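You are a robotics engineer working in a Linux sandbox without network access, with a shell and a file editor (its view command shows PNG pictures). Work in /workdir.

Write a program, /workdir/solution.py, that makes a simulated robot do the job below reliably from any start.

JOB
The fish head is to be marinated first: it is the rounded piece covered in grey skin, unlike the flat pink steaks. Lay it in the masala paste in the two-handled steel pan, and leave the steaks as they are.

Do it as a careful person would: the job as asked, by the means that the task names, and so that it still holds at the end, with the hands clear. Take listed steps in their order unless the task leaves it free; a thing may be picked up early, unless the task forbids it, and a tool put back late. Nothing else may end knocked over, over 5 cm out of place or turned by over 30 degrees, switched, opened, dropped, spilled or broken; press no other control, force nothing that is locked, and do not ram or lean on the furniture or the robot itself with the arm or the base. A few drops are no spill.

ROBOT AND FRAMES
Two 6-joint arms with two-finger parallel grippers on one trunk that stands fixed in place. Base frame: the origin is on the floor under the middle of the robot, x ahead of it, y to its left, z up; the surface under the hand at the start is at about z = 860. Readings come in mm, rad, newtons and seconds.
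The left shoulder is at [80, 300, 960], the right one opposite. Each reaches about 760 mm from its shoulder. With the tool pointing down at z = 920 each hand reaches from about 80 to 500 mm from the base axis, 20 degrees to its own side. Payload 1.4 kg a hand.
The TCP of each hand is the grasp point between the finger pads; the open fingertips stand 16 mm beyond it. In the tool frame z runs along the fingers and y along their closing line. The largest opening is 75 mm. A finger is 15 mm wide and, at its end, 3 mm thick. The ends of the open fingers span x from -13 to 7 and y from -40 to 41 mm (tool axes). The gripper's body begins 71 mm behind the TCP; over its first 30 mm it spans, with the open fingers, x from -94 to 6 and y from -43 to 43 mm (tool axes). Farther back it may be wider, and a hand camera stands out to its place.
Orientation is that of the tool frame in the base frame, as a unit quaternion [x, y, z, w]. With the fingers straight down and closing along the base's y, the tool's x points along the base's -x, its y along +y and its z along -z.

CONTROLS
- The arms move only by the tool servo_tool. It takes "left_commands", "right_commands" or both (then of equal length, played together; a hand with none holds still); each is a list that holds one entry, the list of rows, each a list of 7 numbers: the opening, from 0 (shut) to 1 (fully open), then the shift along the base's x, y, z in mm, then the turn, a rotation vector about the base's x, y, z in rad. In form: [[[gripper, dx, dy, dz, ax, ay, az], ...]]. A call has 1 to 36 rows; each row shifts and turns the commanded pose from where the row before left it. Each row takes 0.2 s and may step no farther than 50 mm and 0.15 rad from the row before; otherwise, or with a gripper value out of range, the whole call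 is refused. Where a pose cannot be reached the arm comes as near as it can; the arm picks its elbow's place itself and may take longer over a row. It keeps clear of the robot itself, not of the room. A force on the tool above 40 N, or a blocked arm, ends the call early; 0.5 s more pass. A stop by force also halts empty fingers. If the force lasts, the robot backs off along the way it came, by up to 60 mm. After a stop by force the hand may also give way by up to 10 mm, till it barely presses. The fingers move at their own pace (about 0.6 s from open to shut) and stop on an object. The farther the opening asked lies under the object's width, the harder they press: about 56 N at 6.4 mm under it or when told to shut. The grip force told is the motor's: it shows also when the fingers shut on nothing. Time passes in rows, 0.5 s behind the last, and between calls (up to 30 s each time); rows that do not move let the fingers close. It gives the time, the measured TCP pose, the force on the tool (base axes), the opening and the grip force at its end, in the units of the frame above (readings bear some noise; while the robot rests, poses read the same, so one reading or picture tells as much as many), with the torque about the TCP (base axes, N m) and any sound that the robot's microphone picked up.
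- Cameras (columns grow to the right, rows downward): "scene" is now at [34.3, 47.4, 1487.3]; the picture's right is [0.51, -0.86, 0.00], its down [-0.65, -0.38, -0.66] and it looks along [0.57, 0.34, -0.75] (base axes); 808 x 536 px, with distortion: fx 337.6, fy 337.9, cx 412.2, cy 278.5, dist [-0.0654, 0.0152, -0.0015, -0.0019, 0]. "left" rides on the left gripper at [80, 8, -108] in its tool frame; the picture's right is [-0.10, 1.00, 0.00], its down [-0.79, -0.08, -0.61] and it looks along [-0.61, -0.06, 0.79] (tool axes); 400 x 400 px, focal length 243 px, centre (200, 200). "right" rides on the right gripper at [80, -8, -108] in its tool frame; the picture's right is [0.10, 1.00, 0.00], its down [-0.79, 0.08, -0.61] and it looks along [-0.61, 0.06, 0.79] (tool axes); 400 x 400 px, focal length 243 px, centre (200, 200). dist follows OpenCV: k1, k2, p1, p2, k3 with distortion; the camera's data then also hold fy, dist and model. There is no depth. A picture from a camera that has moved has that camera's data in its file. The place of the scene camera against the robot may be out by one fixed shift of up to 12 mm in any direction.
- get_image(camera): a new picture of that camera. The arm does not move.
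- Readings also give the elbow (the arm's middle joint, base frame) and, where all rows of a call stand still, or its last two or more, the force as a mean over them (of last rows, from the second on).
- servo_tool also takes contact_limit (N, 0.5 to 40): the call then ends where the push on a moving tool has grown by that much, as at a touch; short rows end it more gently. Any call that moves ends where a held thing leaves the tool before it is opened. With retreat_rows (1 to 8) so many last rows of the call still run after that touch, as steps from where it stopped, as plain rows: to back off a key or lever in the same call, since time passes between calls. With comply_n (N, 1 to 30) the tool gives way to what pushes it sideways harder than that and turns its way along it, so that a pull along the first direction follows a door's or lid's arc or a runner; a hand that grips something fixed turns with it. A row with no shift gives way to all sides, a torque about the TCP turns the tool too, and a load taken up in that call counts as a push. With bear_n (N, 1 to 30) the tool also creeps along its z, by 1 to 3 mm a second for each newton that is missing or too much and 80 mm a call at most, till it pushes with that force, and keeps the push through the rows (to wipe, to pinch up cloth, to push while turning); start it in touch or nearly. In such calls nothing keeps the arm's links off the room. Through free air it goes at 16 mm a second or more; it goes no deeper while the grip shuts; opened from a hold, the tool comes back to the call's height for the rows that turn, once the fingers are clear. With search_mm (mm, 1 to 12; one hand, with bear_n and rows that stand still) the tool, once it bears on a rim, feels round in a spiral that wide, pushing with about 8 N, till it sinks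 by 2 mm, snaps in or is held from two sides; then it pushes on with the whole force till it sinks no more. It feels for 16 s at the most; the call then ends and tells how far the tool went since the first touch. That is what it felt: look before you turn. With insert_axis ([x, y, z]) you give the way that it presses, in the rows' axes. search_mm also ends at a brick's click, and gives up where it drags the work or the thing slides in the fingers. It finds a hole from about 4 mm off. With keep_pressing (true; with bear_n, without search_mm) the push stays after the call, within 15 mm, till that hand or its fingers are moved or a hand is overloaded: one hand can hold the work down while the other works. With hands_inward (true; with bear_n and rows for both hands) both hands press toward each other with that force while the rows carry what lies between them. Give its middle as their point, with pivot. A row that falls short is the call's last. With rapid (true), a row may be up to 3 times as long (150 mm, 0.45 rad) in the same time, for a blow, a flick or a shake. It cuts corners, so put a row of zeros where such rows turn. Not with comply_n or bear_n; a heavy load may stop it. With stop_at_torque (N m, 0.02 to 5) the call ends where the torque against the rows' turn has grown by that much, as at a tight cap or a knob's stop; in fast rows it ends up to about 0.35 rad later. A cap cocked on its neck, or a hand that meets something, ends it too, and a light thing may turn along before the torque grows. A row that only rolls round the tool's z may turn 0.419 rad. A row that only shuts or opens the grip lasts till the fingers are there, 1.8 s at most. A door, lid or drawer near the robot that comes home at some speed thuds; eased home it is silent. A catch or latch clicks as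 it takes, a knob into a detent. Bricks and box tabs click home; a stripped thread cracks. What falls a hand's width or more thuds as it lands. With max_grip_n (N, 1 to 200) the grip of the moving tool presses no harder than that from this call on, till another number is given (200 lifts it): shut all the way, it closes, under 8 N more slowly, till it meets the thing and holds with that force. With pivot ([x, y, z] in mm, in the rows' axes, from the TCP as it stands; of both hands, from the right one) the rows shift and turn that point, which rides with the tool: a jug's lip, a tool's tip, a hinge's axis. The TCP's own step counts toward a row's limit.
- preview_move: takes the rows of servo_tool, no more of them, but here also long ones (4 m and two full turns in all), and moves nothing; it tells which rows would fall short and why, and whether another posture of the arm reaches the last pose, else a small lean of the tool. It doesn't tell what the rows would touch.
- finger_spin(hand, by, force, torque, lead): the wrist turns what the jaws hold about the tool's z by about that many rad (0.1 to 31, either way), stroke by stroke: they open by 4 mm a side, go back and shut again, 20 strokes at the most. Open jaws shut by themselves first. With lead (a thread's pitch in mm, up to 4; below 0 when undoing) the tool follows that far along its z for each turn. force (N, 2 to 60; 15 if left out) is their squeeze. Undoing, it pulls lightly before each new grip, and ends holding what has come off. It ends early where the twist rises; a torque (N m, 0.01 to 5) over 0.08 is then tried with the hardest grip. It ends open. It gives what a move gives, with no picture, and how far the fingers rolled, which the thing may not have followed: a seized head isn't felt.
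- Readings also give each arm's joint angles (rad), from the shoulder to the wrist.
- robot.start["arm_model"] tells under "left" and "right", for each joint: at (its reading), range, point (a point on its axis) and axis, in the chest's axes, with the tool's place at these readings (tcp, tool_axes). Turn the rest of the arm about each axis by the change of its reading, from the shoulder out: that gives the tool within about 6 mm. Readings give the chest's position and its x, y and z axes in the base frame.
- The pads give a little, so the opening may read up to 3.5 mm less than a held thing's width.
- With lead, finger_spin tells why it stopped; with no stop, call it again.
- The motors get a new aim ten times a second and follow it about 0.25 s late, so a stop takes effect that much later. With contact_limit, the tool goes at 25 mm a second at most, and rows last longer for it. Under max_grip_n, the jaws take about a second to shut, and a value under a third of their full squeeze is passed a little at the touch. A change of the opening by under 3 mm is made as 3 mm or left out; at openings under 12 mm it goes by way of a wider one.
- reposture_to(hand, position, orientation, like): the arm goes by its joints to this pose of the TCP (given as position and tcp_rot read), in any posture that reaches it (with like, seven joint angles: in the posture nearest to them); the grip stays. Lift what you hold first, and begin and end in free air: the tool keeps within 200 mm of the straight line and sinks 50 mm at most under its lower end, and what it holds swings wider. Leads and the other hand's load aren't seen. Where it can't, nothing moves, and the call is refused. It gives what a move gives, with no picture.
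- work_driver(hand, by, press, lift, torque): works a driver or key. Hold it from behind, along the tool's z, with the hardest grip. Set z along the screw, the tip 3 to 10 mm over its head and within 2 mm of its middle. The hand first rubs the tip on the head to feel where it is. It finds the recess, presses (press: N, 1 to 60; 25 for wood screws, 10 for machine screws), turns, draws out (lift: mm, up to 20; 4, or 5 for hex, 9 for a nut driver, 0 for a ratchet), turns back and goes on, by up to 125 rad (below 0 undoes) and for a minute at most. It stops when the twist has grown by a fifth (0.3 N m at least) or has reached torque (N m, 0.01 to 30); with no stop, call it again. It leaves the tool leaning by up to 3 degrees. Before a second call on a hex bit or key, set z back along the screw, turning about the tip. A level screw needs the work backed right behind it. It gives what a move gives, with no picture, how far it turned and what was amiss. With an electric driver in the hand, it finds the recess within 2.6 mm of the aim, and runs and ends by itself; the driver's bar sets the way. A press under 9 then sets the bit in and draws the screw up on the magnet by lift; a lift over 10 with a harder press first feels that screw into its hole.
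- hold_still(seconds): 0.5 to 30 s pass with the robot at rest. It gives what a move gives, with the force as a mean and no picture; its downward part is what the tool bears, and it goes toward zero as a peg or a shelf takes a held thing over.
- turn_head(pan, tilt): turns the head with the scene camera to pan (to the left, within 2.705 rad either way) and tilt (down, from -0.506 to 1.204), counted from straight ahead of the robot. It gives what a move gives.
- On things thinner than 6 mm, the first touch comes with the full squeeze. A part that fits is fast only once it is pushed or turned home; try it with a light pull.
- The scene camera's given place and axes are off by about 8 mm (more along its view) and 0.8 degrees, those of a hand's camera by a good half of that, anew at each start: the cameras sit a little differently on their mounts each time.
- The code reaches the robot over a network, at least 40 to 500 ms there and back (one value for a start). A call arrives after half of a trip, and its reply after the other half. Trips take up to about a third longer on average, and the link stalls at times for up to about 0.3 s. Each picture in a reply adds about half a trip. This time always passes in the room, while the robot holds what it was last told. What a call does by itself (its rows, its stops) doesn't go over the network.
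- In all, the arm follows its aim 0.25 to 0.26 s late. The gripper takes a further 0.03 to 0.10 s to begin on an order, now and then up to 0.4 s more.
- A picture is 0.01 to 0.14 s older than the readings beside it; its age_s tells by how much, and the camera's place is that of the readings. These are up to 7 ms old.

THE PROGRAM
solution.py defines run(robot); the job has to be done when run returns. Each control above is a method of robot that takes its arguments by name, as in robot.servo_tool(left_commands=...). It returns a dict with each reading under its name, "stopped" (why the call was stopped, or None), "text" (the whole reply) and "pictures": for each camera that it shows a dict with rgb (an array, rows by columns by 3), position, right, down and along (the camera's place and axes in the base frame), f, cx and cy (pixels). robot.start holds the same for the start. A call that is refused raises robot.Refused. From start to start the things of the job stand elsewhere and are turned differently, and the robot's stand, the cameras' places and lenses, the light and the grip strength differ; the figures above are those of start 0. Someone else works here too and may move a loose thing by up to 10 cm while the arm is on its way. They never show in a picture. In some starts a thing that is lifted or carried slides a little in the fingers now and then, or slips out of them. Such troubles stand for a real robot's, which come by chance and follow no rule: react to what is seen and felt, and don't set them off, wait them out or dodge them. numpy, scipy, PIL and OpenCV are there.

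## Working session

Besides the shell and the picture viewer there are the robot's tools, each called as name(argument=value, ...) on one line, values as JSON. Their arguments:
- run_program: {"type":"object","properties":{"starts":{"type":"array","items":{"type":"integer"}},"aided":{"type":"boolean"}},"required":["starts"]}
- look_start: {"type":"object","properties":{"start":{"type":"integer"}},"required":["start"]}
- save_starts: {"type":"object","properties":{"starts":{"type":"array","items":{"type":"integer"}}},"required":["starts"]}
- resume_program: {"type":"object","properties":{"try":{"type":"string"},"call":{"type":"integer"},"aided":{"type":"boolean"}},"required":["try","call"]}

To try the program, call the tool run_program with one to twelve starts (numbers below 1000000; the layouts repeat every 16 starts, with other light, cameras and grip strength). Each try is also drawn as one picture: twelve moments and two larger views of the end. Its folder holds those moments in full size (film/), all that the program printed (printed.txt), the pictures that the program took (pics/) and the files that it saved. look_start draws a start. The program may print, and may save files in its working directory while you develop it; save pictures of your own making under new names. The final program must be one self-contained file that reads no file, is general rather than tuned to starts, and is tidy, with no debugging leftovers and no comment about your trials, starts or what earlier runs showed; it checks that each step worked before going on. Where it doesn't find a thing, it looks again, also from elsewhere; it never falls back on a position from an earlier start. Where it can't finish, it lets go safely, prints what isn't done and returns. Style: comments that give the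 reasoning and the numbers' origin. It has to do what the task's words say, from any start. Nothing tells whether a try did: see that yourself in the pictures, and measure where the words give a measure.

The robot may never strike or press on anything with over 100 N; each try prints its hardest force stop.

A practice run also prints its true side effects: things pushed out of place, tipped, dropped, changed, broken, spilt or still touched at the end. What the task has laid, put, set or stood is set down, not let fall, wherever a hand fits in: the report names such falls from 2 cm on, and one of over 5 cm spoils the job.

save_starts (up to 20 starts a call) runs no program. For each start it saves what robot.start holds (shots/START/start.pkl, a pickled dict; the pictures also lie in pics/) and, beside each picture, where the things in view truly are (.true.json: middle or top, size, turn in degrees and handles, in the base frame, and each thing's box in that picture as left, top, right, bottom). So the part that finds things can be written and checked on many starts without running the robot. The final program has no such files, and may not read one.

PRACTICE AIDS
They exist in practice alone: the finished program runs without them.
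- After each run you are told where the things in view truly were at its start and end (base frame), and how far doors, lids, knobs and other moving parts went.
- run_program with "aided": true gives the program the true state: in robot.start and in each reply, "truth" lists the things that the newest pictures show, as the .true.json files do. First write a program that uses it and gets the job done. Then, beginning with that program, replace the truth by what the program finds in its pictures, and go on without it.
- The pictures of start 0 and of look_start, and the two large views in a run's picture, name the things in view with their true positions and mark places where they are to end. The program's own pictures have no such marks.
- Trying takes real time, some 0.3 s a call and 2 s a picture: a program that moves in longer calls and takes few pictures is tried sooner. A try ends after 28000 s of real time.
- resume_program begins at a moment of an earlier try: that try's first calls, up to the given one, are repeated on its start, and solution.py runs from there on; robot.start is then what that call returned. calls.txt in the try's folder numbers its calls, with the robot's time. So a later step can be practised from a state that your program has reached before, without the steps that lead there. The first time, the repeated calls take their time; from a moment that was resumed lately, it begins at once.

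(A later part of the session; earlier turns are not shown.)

run_program(starts=[3010,3011,3022,3023,3009,3012,3021,3028,3037,3025])

```text
start 3010: the program ran to its end; ended at 80 s after 42 calls; force stops 0; side effects: none; picture: runs/026_start3010/film.png
truly, at the start (base frame, mm): fish head middle [707.0, 55.0, 877.0]; kadai top [406.0, -161.0, 864.0], turned 75.0 degrees; cumin cup middle [613.0, -399.0, 885.0], turned -90.0 degrees; kadai pan middle [406.0, -161.0, 907.0], turned 75.0 degrees; chilli cup middle [674.0, -409.0, 885.0], turned -90.0 degrees; round spice box middle [674.0, -409.0, 890.0], turned -90.0 degrees; garam masala cup middle [635.0, -458.0, 885.0], turned -90.0 degrees; coriander cup middle [713.0, -361.0, 885.0], turned -90.0 degrees; black pepper cup middle [696.0, -467.0, 884.0], turned -90.0 degrees; spice spoon middle [737.0, -431.0, 907.0], turned -110.0 degrees; blue work mat middle [784.0, -133.0, 861.0], turned -90.0 degrees; top counter unit drawer middle [521.0, 585.0, 736.0], slid to 0.0 (shut 0.0, open 475.0); semolina plate middle [715.0, 480.0, 873.0], turned -90.0 degrees; large fish steak middle [789.0, -75.0, 872.0]; spice box lid middle [626.0, -651.0, 874.0], turned -90.0 degrees; bag of flour middle [511.0, 134.0, 568.0], turned -90.0 degrees
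truly, at the end (base frame, mm): fish head middle [401.0, -160.0, 878.0]; kadai top [406.0, -161.0, 864.0], turned 75.0 degrees; kadai pan middle [406.0, -161.0, 907.0], turned 75.0 degrees; cumin cup middle [613.0, -399.0, 885.0], turned -90.0 degrees; mustard cup middle [652.0, -351.0, 885.0], turned -90.0 degrees; garam masala cup middle [635.0, -458.0, 885.0], turned -90.0 degrees; chilli cup middle [674.0, -409.0, 885.0], turned -90.0 degrees; round spice box middle [674.0, -409.0, 890.0], turned -90.0 degrees; coriander cup middle [713.0, -361.0, 885.0], turned -90.0 degrees; black pepper cup middle [696.0, -467.0, 884.0], turned -90.0 degrees; top counter unit drawer middle [521.0, 585.0, 736.0], slid to 0.0 (shut 0.0, open 475.0)
truly, parts that move: top counter unit drawer slides from 0 (shut) to 475 (open) mm: 0 at the start, 0 to 0 on the way, 0 at the end; left stove knob turns from 0 (shut) to 170 (open) degrees: 0 at the start, 0 to 0 on the way, 0 at the end; right stove knob turns from 0 (shut) to 170 (open) degrees: 0 at the start, 0 to 0 on the way, 0 at the end
Done: the fish head lies in the paste.

start 3011: the program ran to its end; ended at 82 s after 41 calls; force stops 0; side effects: none; picture: runs/026_start3011/film.png
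truly, at the start (base frame, mm): fish head middle [707.0, 105.0, 877.0]; kadai top [404.0, -133.0, 864.0], turned -14.0 degrees; mustard cup middle [652.0, -301.0, 885.0], turned -90.0 degrees; garam masala cup middle [635.0, -408.0, 885.0], turned -90.0 degrees; chilli cup middle [674.0, -359.0, 885.0], turned -90.0 degrees; kadai pan middle [404.0, -133.0, 907.0], turned -14.0 degrees; round spice box middle [674.0, -359.0, 890.0], turned -90.0 degrees; coriander cup middle [713.0, -311.0, 885.0], turned -90.0 degrees; black pepper cup middle [696.0, -417.0, 884.0], turned -90.0 degrees; turmeric cup middle [735.0, -369.0, 885.0], turned -90.0 degrees; spice spoon middle [737.0, -381.0, 907.0], turned -110.0 degrees; spice box lid middle [626.0, -601.0, 874.0], turned -90.0 degrees; tomato middle [843.0, -371.0, 890.0]; blue work mat middle [784.0, -83.0, 861.0], turned -90.0 degrees; bag of flour middle [511.0, 184.0, 568.0], turned -90.0 degrees; top counter unit drawer middle [521.0, 635.0, 736.0], slid to 0.0 (shut 0.0, open 475.0)
truly, at the end (base frame, mm): fish head middle [407.0, -132.0, 878.0]; kadai top [404.0, -133.0, 864.0], turned -14.0 degrees; kadai pan middle [404.0, -133.0, 907.0], turned -14.0 degrees; cumin cup middle [613.0, -349.0, 885.0], turned -90.0 degrees; garam masala cup middle [635.0, -408.0, 885.0], turned -90.0 degrees; mustard cup middle [652.0, -301.0, 885.0], turned -90.0 degrees; chilli cup middle [674.0, -359.0, 885.0], turned -90.0 degrees; round spice box middle [674.0, -359.0, 890.0], turned -90.0 degrees; black pepper cup middle [696.0, -417.0, 884.0], turned -90.0 degrees; coriander cup middle [713.0, -311.0, 885.0], turned -90.0 degrees
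truly, parts that move: top counter unit drawer slides from 0 (shut) to 475 (open) mm: 0 at the start, 0 to 0 on the way, 0 at the end; left stove knob turns from 0 (shut) to 170 (open) degrees: 0 at the start, 0 to 0 on the way, 0 at the end; right stove knob turns from 0 (shut) to 170 (open) degrees: 0 at the start, 0 to 0 on the way, 0 at the end
Done: the fish head lies in the paste.

start 3022: the program ran to its end; ended at 72 s after 41 calls; force stops 0; side effects: none; picture: runs/026_start3022/film.png
truly, at the start (base frame, mm): fish head middle [707.0, 55.0, 877.0]; kadai top [448.0, 36.0, 864.0], turned 179.0 degrees; kadai pan middle [448.0, 36.0, 907.0], turned 179.0 degrees; cumin cup middle [613.0, -399.0, 885.0], turned -90.0 degrees; top counter unit drawer middle [521.0, 585.0, 736.0], slid to 0.0 (shut 0.0, open 475.0); mustard cup middle [652.0, -351.0, 885.0], turned -90.0 degrees; garam masala cup middle [635.0, -458.0, 885.0], turned -90.0 degrees; semolina plate middle [715.0, 480.0, 873.0], turned -90.0 degrees; chilli cup middle [674.0, -409.0, 885.0], turned -90.0 degrees; bag of flour middle [511.0, 134.0, 568.0], turned -90.0 degrees; round spice box middle [674.0, -409.0, 890.0], turned -90.0 degrees; coriander cup middle [713.0, -361.0, 885.0], turned -90.0 degrees; black pepper cup middle [696.0, -467.0, 884.0], turned -90.0 degrees; second counter unit drawer middle [521.0, 585.0, 591.0], slid to 0.0 (shut 0.0, open 475.0); green leaf platter middle [822.0, 186.0, 874.0], turned -90.0 degrees; turmeric cup middle [735.0, -419.0, 885.0], turned -90.0 degrees
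truly, at the end (base frame, mm): fish head middle [434.0, 45.0, 878.0]; kadai top [448.0, 36.0, 864.0], turned 179.0 degrees; kadai pan middle [448.0, 36.0, 907.0], turned 179.0 degrees; cumin cup middle [613.0, -399.0, 885.0], turned -90.0 degrees; mustard cup middle [652.0, -351.0, 885.0], turned -90.0 degrees; garam masala cup middle [635.0, -458.0, 885.0], turned -90.0 degrees; chilli cup middle [674.0, -409.0, 885.0], turned -90.0 degrees; round spice box middle [674.0, -409.0, 890.0], turned -90.0 degrees; coriander cup middle [713.0, -361.0, 885.0], turned -90.0 degrees; top counter unit drawer middle [521.0, 585.0, 736.0], slid to 0.0 (shut 0.0, open 475.0); black pepper cup middle [696.0, -467.0, 884.0], turned -90.0 degrees
truly, parts that move: top counter unit drawer slides from 0 (shut) to 475 (open) mm: 0 at the start, 0 to 0 on the way, 0 at the end; second counter unit drawer slides from 0 (shut) to 475 (open) mm: 0 at the start, 0 to 0 on the way, 0 at the end; left stove knob turns from 0 (shut) to 170 (open) degrees: 0 at the start, 0 to 0 on the way, 0 at the end; right stove knob turns from 0 (shut) to 170 (open) degrees: 0 at the start, 0 to 0 on the way, 0 at the end
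Done: the fish head lies in the paste.

start 3023: the program ran to its end; ended at 83 s after 41 calls; force stops 0; side effects: none; picture: runs/026_start3023/film.png
truly, at the start (base frame, mm): fish head middle [707.0, 55.0, 877.0]; kadai top [412.0, -70.0, 864.0], turned -179.0 degrees; kadai pan middle [412.0, -70.0, 907.0], turned -179.0 degrees; cumin cup middle [613.0, -399.0, 885.0], turned -90.0 degrees; top counter unit drawer middle [521.0, 585.0, 736.0], slid to 0.0 (shut 0.0, open 475.0); mustard cup middle [652.0, -351.0, 885.0], turned -90.0 degrees; garam masala cup middle [635.0, -458.0, 885.0], turned -90.0 degrees; semolina plate middle [715.0, 480.0, 873.0], turned -90.0 degrees; bag of flour middle [511.0, 134.0, 568.0], turned -90.0 degrees; chilli cup middle [674.0, -409.0, 885.0], turned -90.0 degrees; round spice box middle [674.0, -409.0, 890.0], turned -90.0 degrees; coriander cup middle [713.0, -361.0, 885.0], turned -90.0 degrees; black pepper cup middle [696.0, -467.0, 884.0], turned -90.0 degrees; second counter unit drawer middle [521.0, 585.0, 591.0], slid to 0.0 (shut 0.0, open 475.0); green leaf platter middle [822.0, 186.0, 874.0], turned -90.0 degrees; turmeric cup middle [735.0, -419.0, 885.0], turned -90.0 degrees
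truly, at the end (base frame, mm): fish head middle [407.0, -65.0, 878.0]; kadai top [412.0, -70.0, 864.0], turned -179.0 degrees; kadai pan middle [412.0, -70.0, 907.0], turned -179.0 degrees; cumin cup middle [613.0, -399.0, 885.0], turned -90.0 degrees; mustard cup middle [652.0, -351.0, 885.0], turned -90.0 degrees; garam masala cup middle [635.0, -458.0, 885.0], turned -90.0 degrees; chilli cup middle [674.0, -409.0, 885.0], turned -90.0 degrees; round spice box middle [674.0, -409.0, 890.0], turned -90.0 degrees; coriander cup middle [713.0, -361.0, 885.0], turned -90.0 degrees; top counter unit drawer middle [521.0, 585.0, 736.0], slid to 0.0 (shut 0.0, open 475.0); black pepper cup middle [696.0, -467.0, 884.0], turned -90.0 degrees
truly, parts that move: top counter unit drawer slides from 0 (shut) to 475 (open) mm: 0 at the start, 0 to 0 on the way, 0 at the end; second counter unit drawer slides from 0 (shut) to 475 (open) mm: 0 at the start, 0 to 0 on the way, 0 at the end; left stove knob turns from 0 (shut) to 170 (open) degrees: 0 at the start, 0 to 0 on the way, 0 at the end; right stove knob turns from 0 (shut) to 170 (open) degrees: 0 at the start, 0 to 0 on the way, 0 at the end
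Done: the fish head lies in the paste.

start 3009: the program ran to its end; ended at 88 s after 43 calls; force stops 0; side effects: none; picture: runs/026_start3009/film.png
truly, at the start (base frame, mm): fish head middle [707.0, -145.0, 877.0]; kadai top [384.0, -183.0, 864.0], turned 3.0 degrees; kadai pan middle [384.0, -183.0, 907.0], turned 3.0 degrees; top counter unit drawer middle [521.0, 385.0, 736.0], slid to 0.0 (shut 0.0, open 475.0); large fish steak middle [748.0, -203.0, 871.0]; blue work mat middle [784.0, -333.0, 861.0], turned -90.0 degrees; large fish steak middle [789.0, -275.0, 872.0]; steel chopping board middle [787.0, -200.0, 862.0], turned -90.0 degrees; semolina plate middle [715.0, 280.0, 873.0], turned -90.0 degrees; second counter unit drawer middle [521.0, 385.0, 591.0], slid to 0.0 (shut 0.0, open 475.0); medium fish steak middle [822.0, -220.0, 871.0]; small fish steak middle [806.0, -145.0, 873.0]; round spice box middle [674.0, -609.0, 890.0], turned -90.0 degrees; teaspoon middle [690.0, 485.0, 867.0], turned -5.0 degrees; turmeric cup middle [735.0, -619.0, 885.0], turned -90.0 degrees; medium fish steak middle [875.0, -178.0, 873.0]
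truly, at the end (base frame, mm): fish head middle [378.0, -180.0, 878.0]; kadai top [384.0, -183.0, 864.0], turned 3.0 degrees; kadai pan middle [384.0, -183.0, 907.0], turned 3.0 degrees; top counter unit drawer middle [521.0, 385.0, 736.0], slid to 0.0 (shut 0.0, open 475.0); cumin cup middle [613.0, -599.0, 885.0], turned -90.0 degrees; mustard cup middle [652.0, -551.0, 885.0], turned -90.0 degrees; semolina plate middle [715.0, 280.0, 873.0], turned -90.0 degrees
truly, parts that move: top counter unit drawer slides from 0 (shut) to 475 (open) mm: 0 at the start, 0 to 0 on the way, 0 at the end; second counter unit drawer slides from 0 (shut) to 475 (open) mm: 0 at the start, 0 to 0 on the way, 0 at the end; left stove knob turns from 0 (shut) to 170 (open) degrees: 0 at the start, 0 to 0 on the way, 0 at the end; right stove knob turns from 0 (shut) to 170 (open) degrees: 0 at the start, 0 to 0 on the way, 0 at the end; left counter cupboard door turns from 0 (shut) to 108 (open) degrees: 0 at the start, 0 to 0 on the way, 0 at the end
Done: the fish head lies in the paste.

start 3012: the program ran to its end; ended at 130 s after 70 calls; force stops 0; side effects: none; picture: runs/026_start3012/film.png
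truly, at the start (base frame, mm): fish head middle [757.0, 105.0, 877.0]; kadai top [460.0, -27.0, 864.0], turned -93.0 degrees; cumin cup middle [663.0, -349.0, 885.0], turned -90.0 degrees; kadai pan middle [460.0, -27.0, 907.0], turned -93.0 degrees; mustard cup middle [702.0, -301.0, 885.0], turned -90.0 degrees; chilli cup middle [724.0, -359.0, 885.0], turned -90.0 degrees; round spice box middle [724.0, -359.0, 890.0], turned -90.0 degrees; coriander cup middle [763.0, -311.0, 885.0], turned -90.0 degrees; black pepper cup middle [746.0, -417.0, 884.0], turned -90.0 degrees; bag of flour middle [561.0, 184.0, 568.0], turned -90.0 degrees; turmeric cup middle [785.0, -369.0, 885.0], turned -90.0 degrees; spice spoon middle [787.0, -381.0, 907.0], turned -110.0 degrees; top counter unit drawer middle [571.0, 635.0, 736.0], slid to 0.0 (shut 0.0, open 475.0); spice box lid middle [676.0, -601.0, 874.0], turned -90.0 degrees; semolina plate middle [765.0, 530.0, 873.0], turned -90.0 degrees
truly, at the end (base frame, mm): fish head middle [461.0, -26.0, 878.0]; kadai top [460.0, -27.0, 864.0], turned -93.0 degrees; kadai pan middle [460.0, -27.0, 907.0], turned -93.0 degrees; cumin cup middle [663.0, -349.0, 885.0], turned -90.0 degrees; garam masala cup middle [685.0, -408.0, 885.0], turned -90.0 degrees; mustard cup middle [702.0, -301.0, 885.0], turned -90.0 degrees; chilli cup middle [724.0, -359.0, 885.0], turned -90.0 degrees
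truly, parts that move: top counter unit drawer slides from 0 (shut) to 475 (open) mm: 0 at the start, 0 to 0 on the way, 0 at the end; left stove knob turns from 0 (shut) to 170 (open) degrees: 0 at the start, 0 to 0 on the way, 0 at the end; right stove knob turns from 0 (shut) to 170 (open) degrees: 0 at the start, 0 to 0 on the way, 0 at the end; left counter cupboard door turns from 0 (shut) to 108 (open) degrees: 0 at the start, 0 to 0 on the way, 0 at the end
Looking again: the fish head lay too far off for a full grip and has been drawn nearer.
Done: the fish head lies in the paste.

start 3021: the program ran to its end; ended at 135 s after 66 calls; force stops 0; side effects: none; picture: runs/026_start3021/film.png
truly, at the start (base frame, mm): fish head middle [757.0, 105.0, 877.0]; kadai top [452.0, 64.0, 864.0], turned 22.0 degrees; kadai pan middle [452.0, 64.0, 907.0], turned 22.0 degrees; cumin cup middle [663.0, -349.0, 885.0], turned -90.0 degrees; mustard cup middle [702.0, -301.0, 885.0], turned -90.0 degrees; chilli cup middle [724.0, -359.0, 885.0], turned -90.0 degrees; round spice box middle [724.0, -359.0, 890.0], turned -90.0 degrees; coriander cup middle [763.0, -311.0, 885.0], turned -90.0 degrees; black pepper cup middle [746.0, -417.0, 884.0], turned -90.0 degrees; bag of flour middle [561.0, 184.0, 568.0], turned -90.0 degrees; turmeric cup middle [785.0, -369.0, 885.0], turned -90.0 degrees; spice spoon middle [787.0, -381.0, 907.0], turned -110.0 degrees; top counter unit drawer middle [571.0, 635.0, 736.0], slid to 0.0 (shut 0.0, open 475.0); spice box lid middle [676.0, -601.0, 874.0], turned -90.0 degrees; semolina plate middle [765.0, 530.0, 873.0], turned -90.0 degrees
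truly, at the end (base frame, mm): fish head middle [441.0, 70.0, 878.0]; kadai top [452.0, 64.0, 864.0], turned 22.0 degrees; kadai pan middle [452.0, 64.0, 907.0], turned 22.0 degrees; cumin cup middle [663.0, -349.0, 885.0], turned -90.0 degrees; garam masala cup middle [685.0, -408.0, 885.0], turned -90.0 degrees; mustard cup middle [702.0, -301.0, 885.0], turned -90.0 degrees; chilli cup middle [724.0, -359.0, 885.0], turned -90.0 degrees; round spice box middle [724.0, -359.0, 890.0], turned -90.0 degrees
truly, parts that move: top counter unit drawer slides from 0 (shut) to 475 (open) mm: 0 at the start, 0 to 0 on the way, 0 at the end; left stove knob turns from 0 (shut) to 170 (open) degrees: 0 at the start, 0 to 0 on the way, 0 at the end; right stove knob turns from 0 (shut) to 170 (open) degrees: 0 at the start, 0 to 0 on the way, 0 at the end; left counter cupboard door turns from 0 (shut) to 108 (open) degrees: 0 at the start, 0 to 0 on the way, 0 at the end
Looking again: the fish head lay too far off for a full grip and has been drawn nearer.
Done: the fish head lies in the paste.

start 3028: the program ran to its end; ended at 117 s after 67 calls; force stops 0; side effects: none; picture: runs/026_start3028/film.png
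truly, at the start (base frame, mm): fish head middle [757.0, 105.0, 877.0]; kadai top [460.0, -27.0, 864.0], turned -93.0 degrees; cumin cup middle [663.0, -349.0, 885.0], turned -90.0 degrees; kadai pan middle [460.0, -27.0, 907.0], turned -93.0 degrees; mustard cup middle [702.0, -301.0, 885.0], turned -90.0 degrees; chilli cup middle [724.0, -359.0, 885.0], turned -90.0 degrees; round spice box middle [724.0, -359.0, 890.0], turned -90.0 degrees; coriander cup middle [763.0, -311.0, 885.0], turned -90.0 degrees; black pepper cup middle [746.0, -417.0, 884.0], turned -90.0 degrees; bag of flour middle [561.0, 184.0, 568.0], turned -90.0 degrees; turmeric cup middle [785.0, -369.0, 885.0], turned -90.0 degrees; spice spoon middle [787.0, -381.0, 907.0], turned -110.0 degrees; top counter unit drawer middle [571.0, 635.0, 736.0], slid to 0.0 (shut 0.0, open 475.0); spice box lid middle [676.0, -601.0, 874.0], turned -90.0 degrees; semolina plate middle [765.0, 530.0, 873.0], turned -90.0 degrees
truly, at the end (base frame, mm): fish head middle [453.0, -21.0, 878.0]; kadai top [460.0, -27.0, 864.0], turned -93.0 degrees; kadai pan middle [460.0, -27.0, 907.0], turned -93.0 degrees; cumin cup middle [663.0, -349.0, 885.0], turned -90.0 degrees; garam masala cup middle [685.0, -408.0, 885.0], turned -90.0 degrees; mustard cup middle [702.0, -301.0, 885.0], turned -90.0 degrees; chilli cup middle [724.0, -359.0, 885.0], turned -90.0 degrees; round spice box middle [724.0, -359.0, 890.0], turned -90.0 degrees
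truly, parts that move: top counter unit drawer slides from 0 (shut) to 475 (open) mm: 0 at the start, 0 to 0 on the way, 0 at the end; left stove knob turns from 0 (shut) to 170 (open) degrees: 0 at the start, 0 to 0 on the way, 0 at the end; right stove knob turns from 0 (shut) to 170 (open) degrees: 0 at the start, 0 to 0 on the way, 0 at the end; left counter cupboard door turns from 0 (shut) to 108 (open) degrees: 0 at the start, 0 to 0 on the way, 0 at the end
Looking again: the fish head lay too far off for a full grip and has been drawn nearer.
Done: the fish head lies in the paste.

start 3037: the program ran to its end; ended at 115 s after 67 calls; force stops 0; side effects: none; picture: runs/026_start3037/film.png
truly, at the start (base frame, mm): fish head middle [757.0, 105.0, 877.0]; kadai top [452.0, 64.0, 864.0], turned 22.0 degrees; kadai pan middle [452.0, 64.0, 907.0], turned 22.0 degrees; cumin cup middle [663.0, -349.0, 885.0], turned -90.0 degrees; mustard cup middle [702.0, -301.0, 885.0], turned -90.0 degrees; chilli cup middle [724.0, -359.0, 885.0], turned -90.0 degrees; round spice box middle [724.0, -359.0, 890.0], turned -90.0 degrees; coriander cup middle [763.0, -311.0, 885.0], turned -90.0 degrees; black pepper cup middle [746.0, -417.0, 884.0], turned -90.0 degrees; bag of flour middle [561.0, 184.0, 568.0], turned -90.0 degrees; turmeric cup middle [785.0, -369.0, 885.0], turned -90.0 degrees; spice spoon middle [787.0, -381.0, 907.0], turned -110.0 degrees; spice box lid middle [676.0, -601.0, 874.0], turned -90.0 degrees; top counter unit drawer middle [571.0, 635.0, 736.0], slid to 0.0 (shut 0.0, open 475.0); semolina plate middle [765.0, 530.0, 873.0], turned -90.0 degrees
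truly, at the end (base frame, mm): fish head middle [444.0, 68.0, 878.0]; kadai top [452.0, 64.0, 864.0], turned 22.0 degrees; kadai pan middle [452.0, 64.0, 907.0], turned 22.0 degrees; cumin cup middle [663.0, -349.0, 885.0], turned -90.0 degrees; garam masala cup middle [685.0, -408.0, 885.0], turned -90.0 degrees; mustard cup middle [702.0, -301.0, 885.0], turned -90.0 degrees; chilli cup middle [724.0, -359.0, 885.0], turned -90.0 degrees; round spice box middle [724.0, -359.0, 890.0], turned -90.0 degrees
truly, parts that move: top counter unit drawer slides from 0 (shut) to 475 (open) mm: 0 at the start, 0 to 0 on the way, 0 at the end; left stove knob turns from 0 (shut) to 170 (open) degrees: 0 at the start, 0 to 0 on the way, 0 at the end; right stove knob turns from 0 (shut) to 170 (open) degrees: 0 at the start, 0 to 0 on the way, 0 at the end; left counter cupboard door turns from 0 (shut) to 108 (open) degrees: 0 at the start, 0 to 0 on the way, 0 at the end
Looking again: the fish head lay too far off for a full grip and has been drawn nearer.
Done: the fish head lies in the paste.

start 3025: the program ran to its end; ended at 80 s after 43 calls; force stops 0; side effects: none; picture: runs/026_start3025/film.png
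truly, at the start (base frame, mm): fish head middle [707.0, -145.0, 877.0]; kadai top [384.0, -183.0, 864.0], turned 3.0 degrees; kadai pan middle [384.0, -183.0, 907.0], turned 3.0 degrees; top counter unit drawer middle [521.0, 385.0, 736.0], slid to 0.0 (shut 0.0, open 475.0); large fish steak middle [748.0, -203.0, 871.0]; blue work mat middle [784.0, -333.0, 861.0], turned -90.0 degrees; large fish steak middle [789.0, -275.0, 872.0]; steel chopping board middle [787.0, -200.0, 862.0], turned -90.0 degrees; semolina plate middle [715.0, 280.0, 873.0], turned -90.0 degrees; second counter unit drawer middle [521.0, 385.0, 591.0], slid to 0.0 (shut 0.0, open 475.0); medium fish steak middle [822.0, -220.0, 871.0]; scrap of fish skin middle [812.0, -186.0, 865.0]; coriander cup middle [713.0, -561.0, 885.0], turned -90.0 degrees; small fish steak middle [806.0, -145.0, 873.0]; chilli cup middle [674.0, -609.0, 885.0], turned -90.0 degrees; round spice box middle [674.0, -609.0, 890.0], turned -90.0 degrees
truly, at the end (base frame, mm): fish head middle [380.0, -178.0, 878.0]; kadai top [384.0, -183.0, 864.0], turned 3.0 degrees; kadai pan middle [384.0, -183.0, 907.0], turned 3.0 degrees; top counter unit drawer middle [521.0, 385.0, 736.0], slid to 0.0 (shut 0.0, open 475.0); cumin cup middle [613.0, -599.0, 885.0], turned -90.0 degrees; mustard cup middle [652.0, -551.0, 885.0], turned -90.0 degrees; semolina plate middle [715.0, 280.0, 873.0], turned -90.0 degrees
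truly, parts that move: top counter unit drawer slides from 0 (shut) to 475 (open) mm: 0 at the start, 0 to 0 on the way, 0 at the end; second counter unit drawer slides from 0 (shut) to 475 (open) mm: 0 at the start, 0 to 0 on the way, 0 at the end; left stove knob turns from 0 (shut) to 170 (open) degrees: 0 at the start, 0 to 0 on the way, 0 at the end; right stove knob turns from 0 (shut) to 170 (open) degrees: 0 at the start, 0 to 0 on the way, 0 at the end; left counter cupboard door turns from 0 (shut) to 108 (open) degrees: 0 at the start, 0 to 0 on the way, 0 at the end
Done: the fish head lies in the paste.
```

```bash
cd /workdir; python dev/fin.py 026; md5sum solution.py; tail -5 solution.py
```

```text
55c90e9fc1d511bac783f3f5f4e9de6e  solution.py
        print(f"Not done: the fish head is not laid in the paste, as {why}.")


def run(robot):
    Job(robot).run()
```

View /workdir/view/m.png

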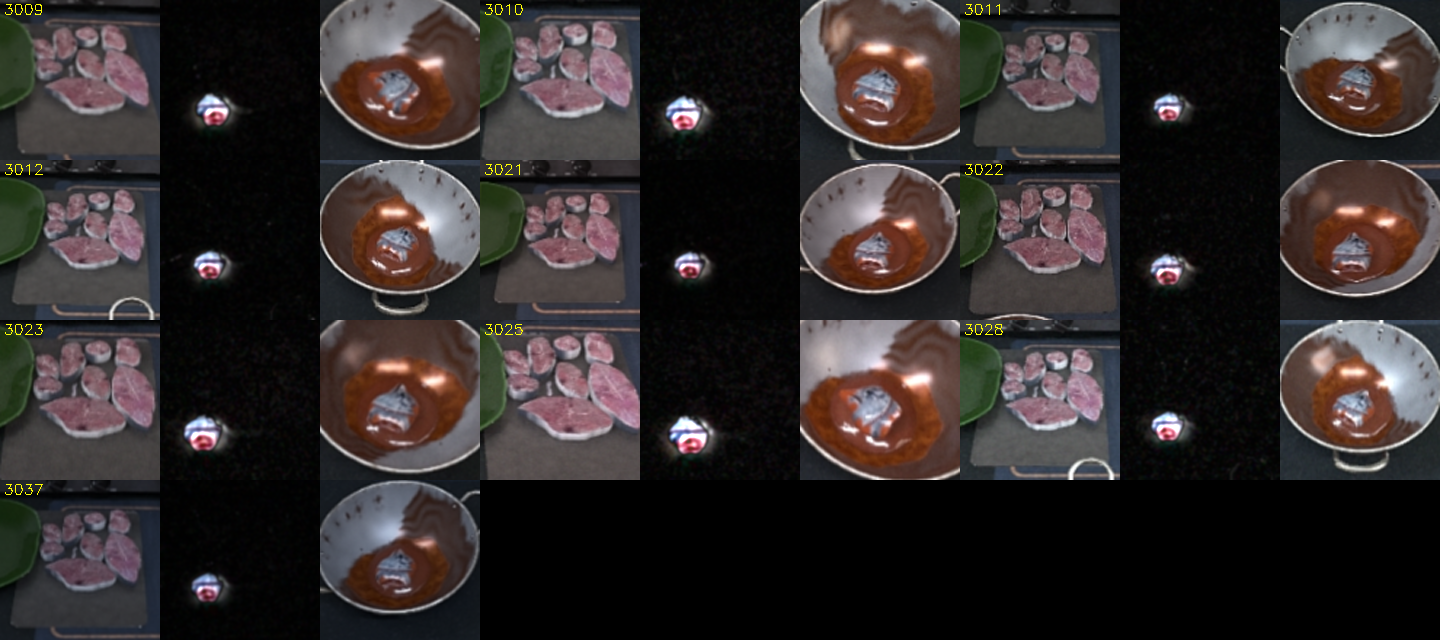

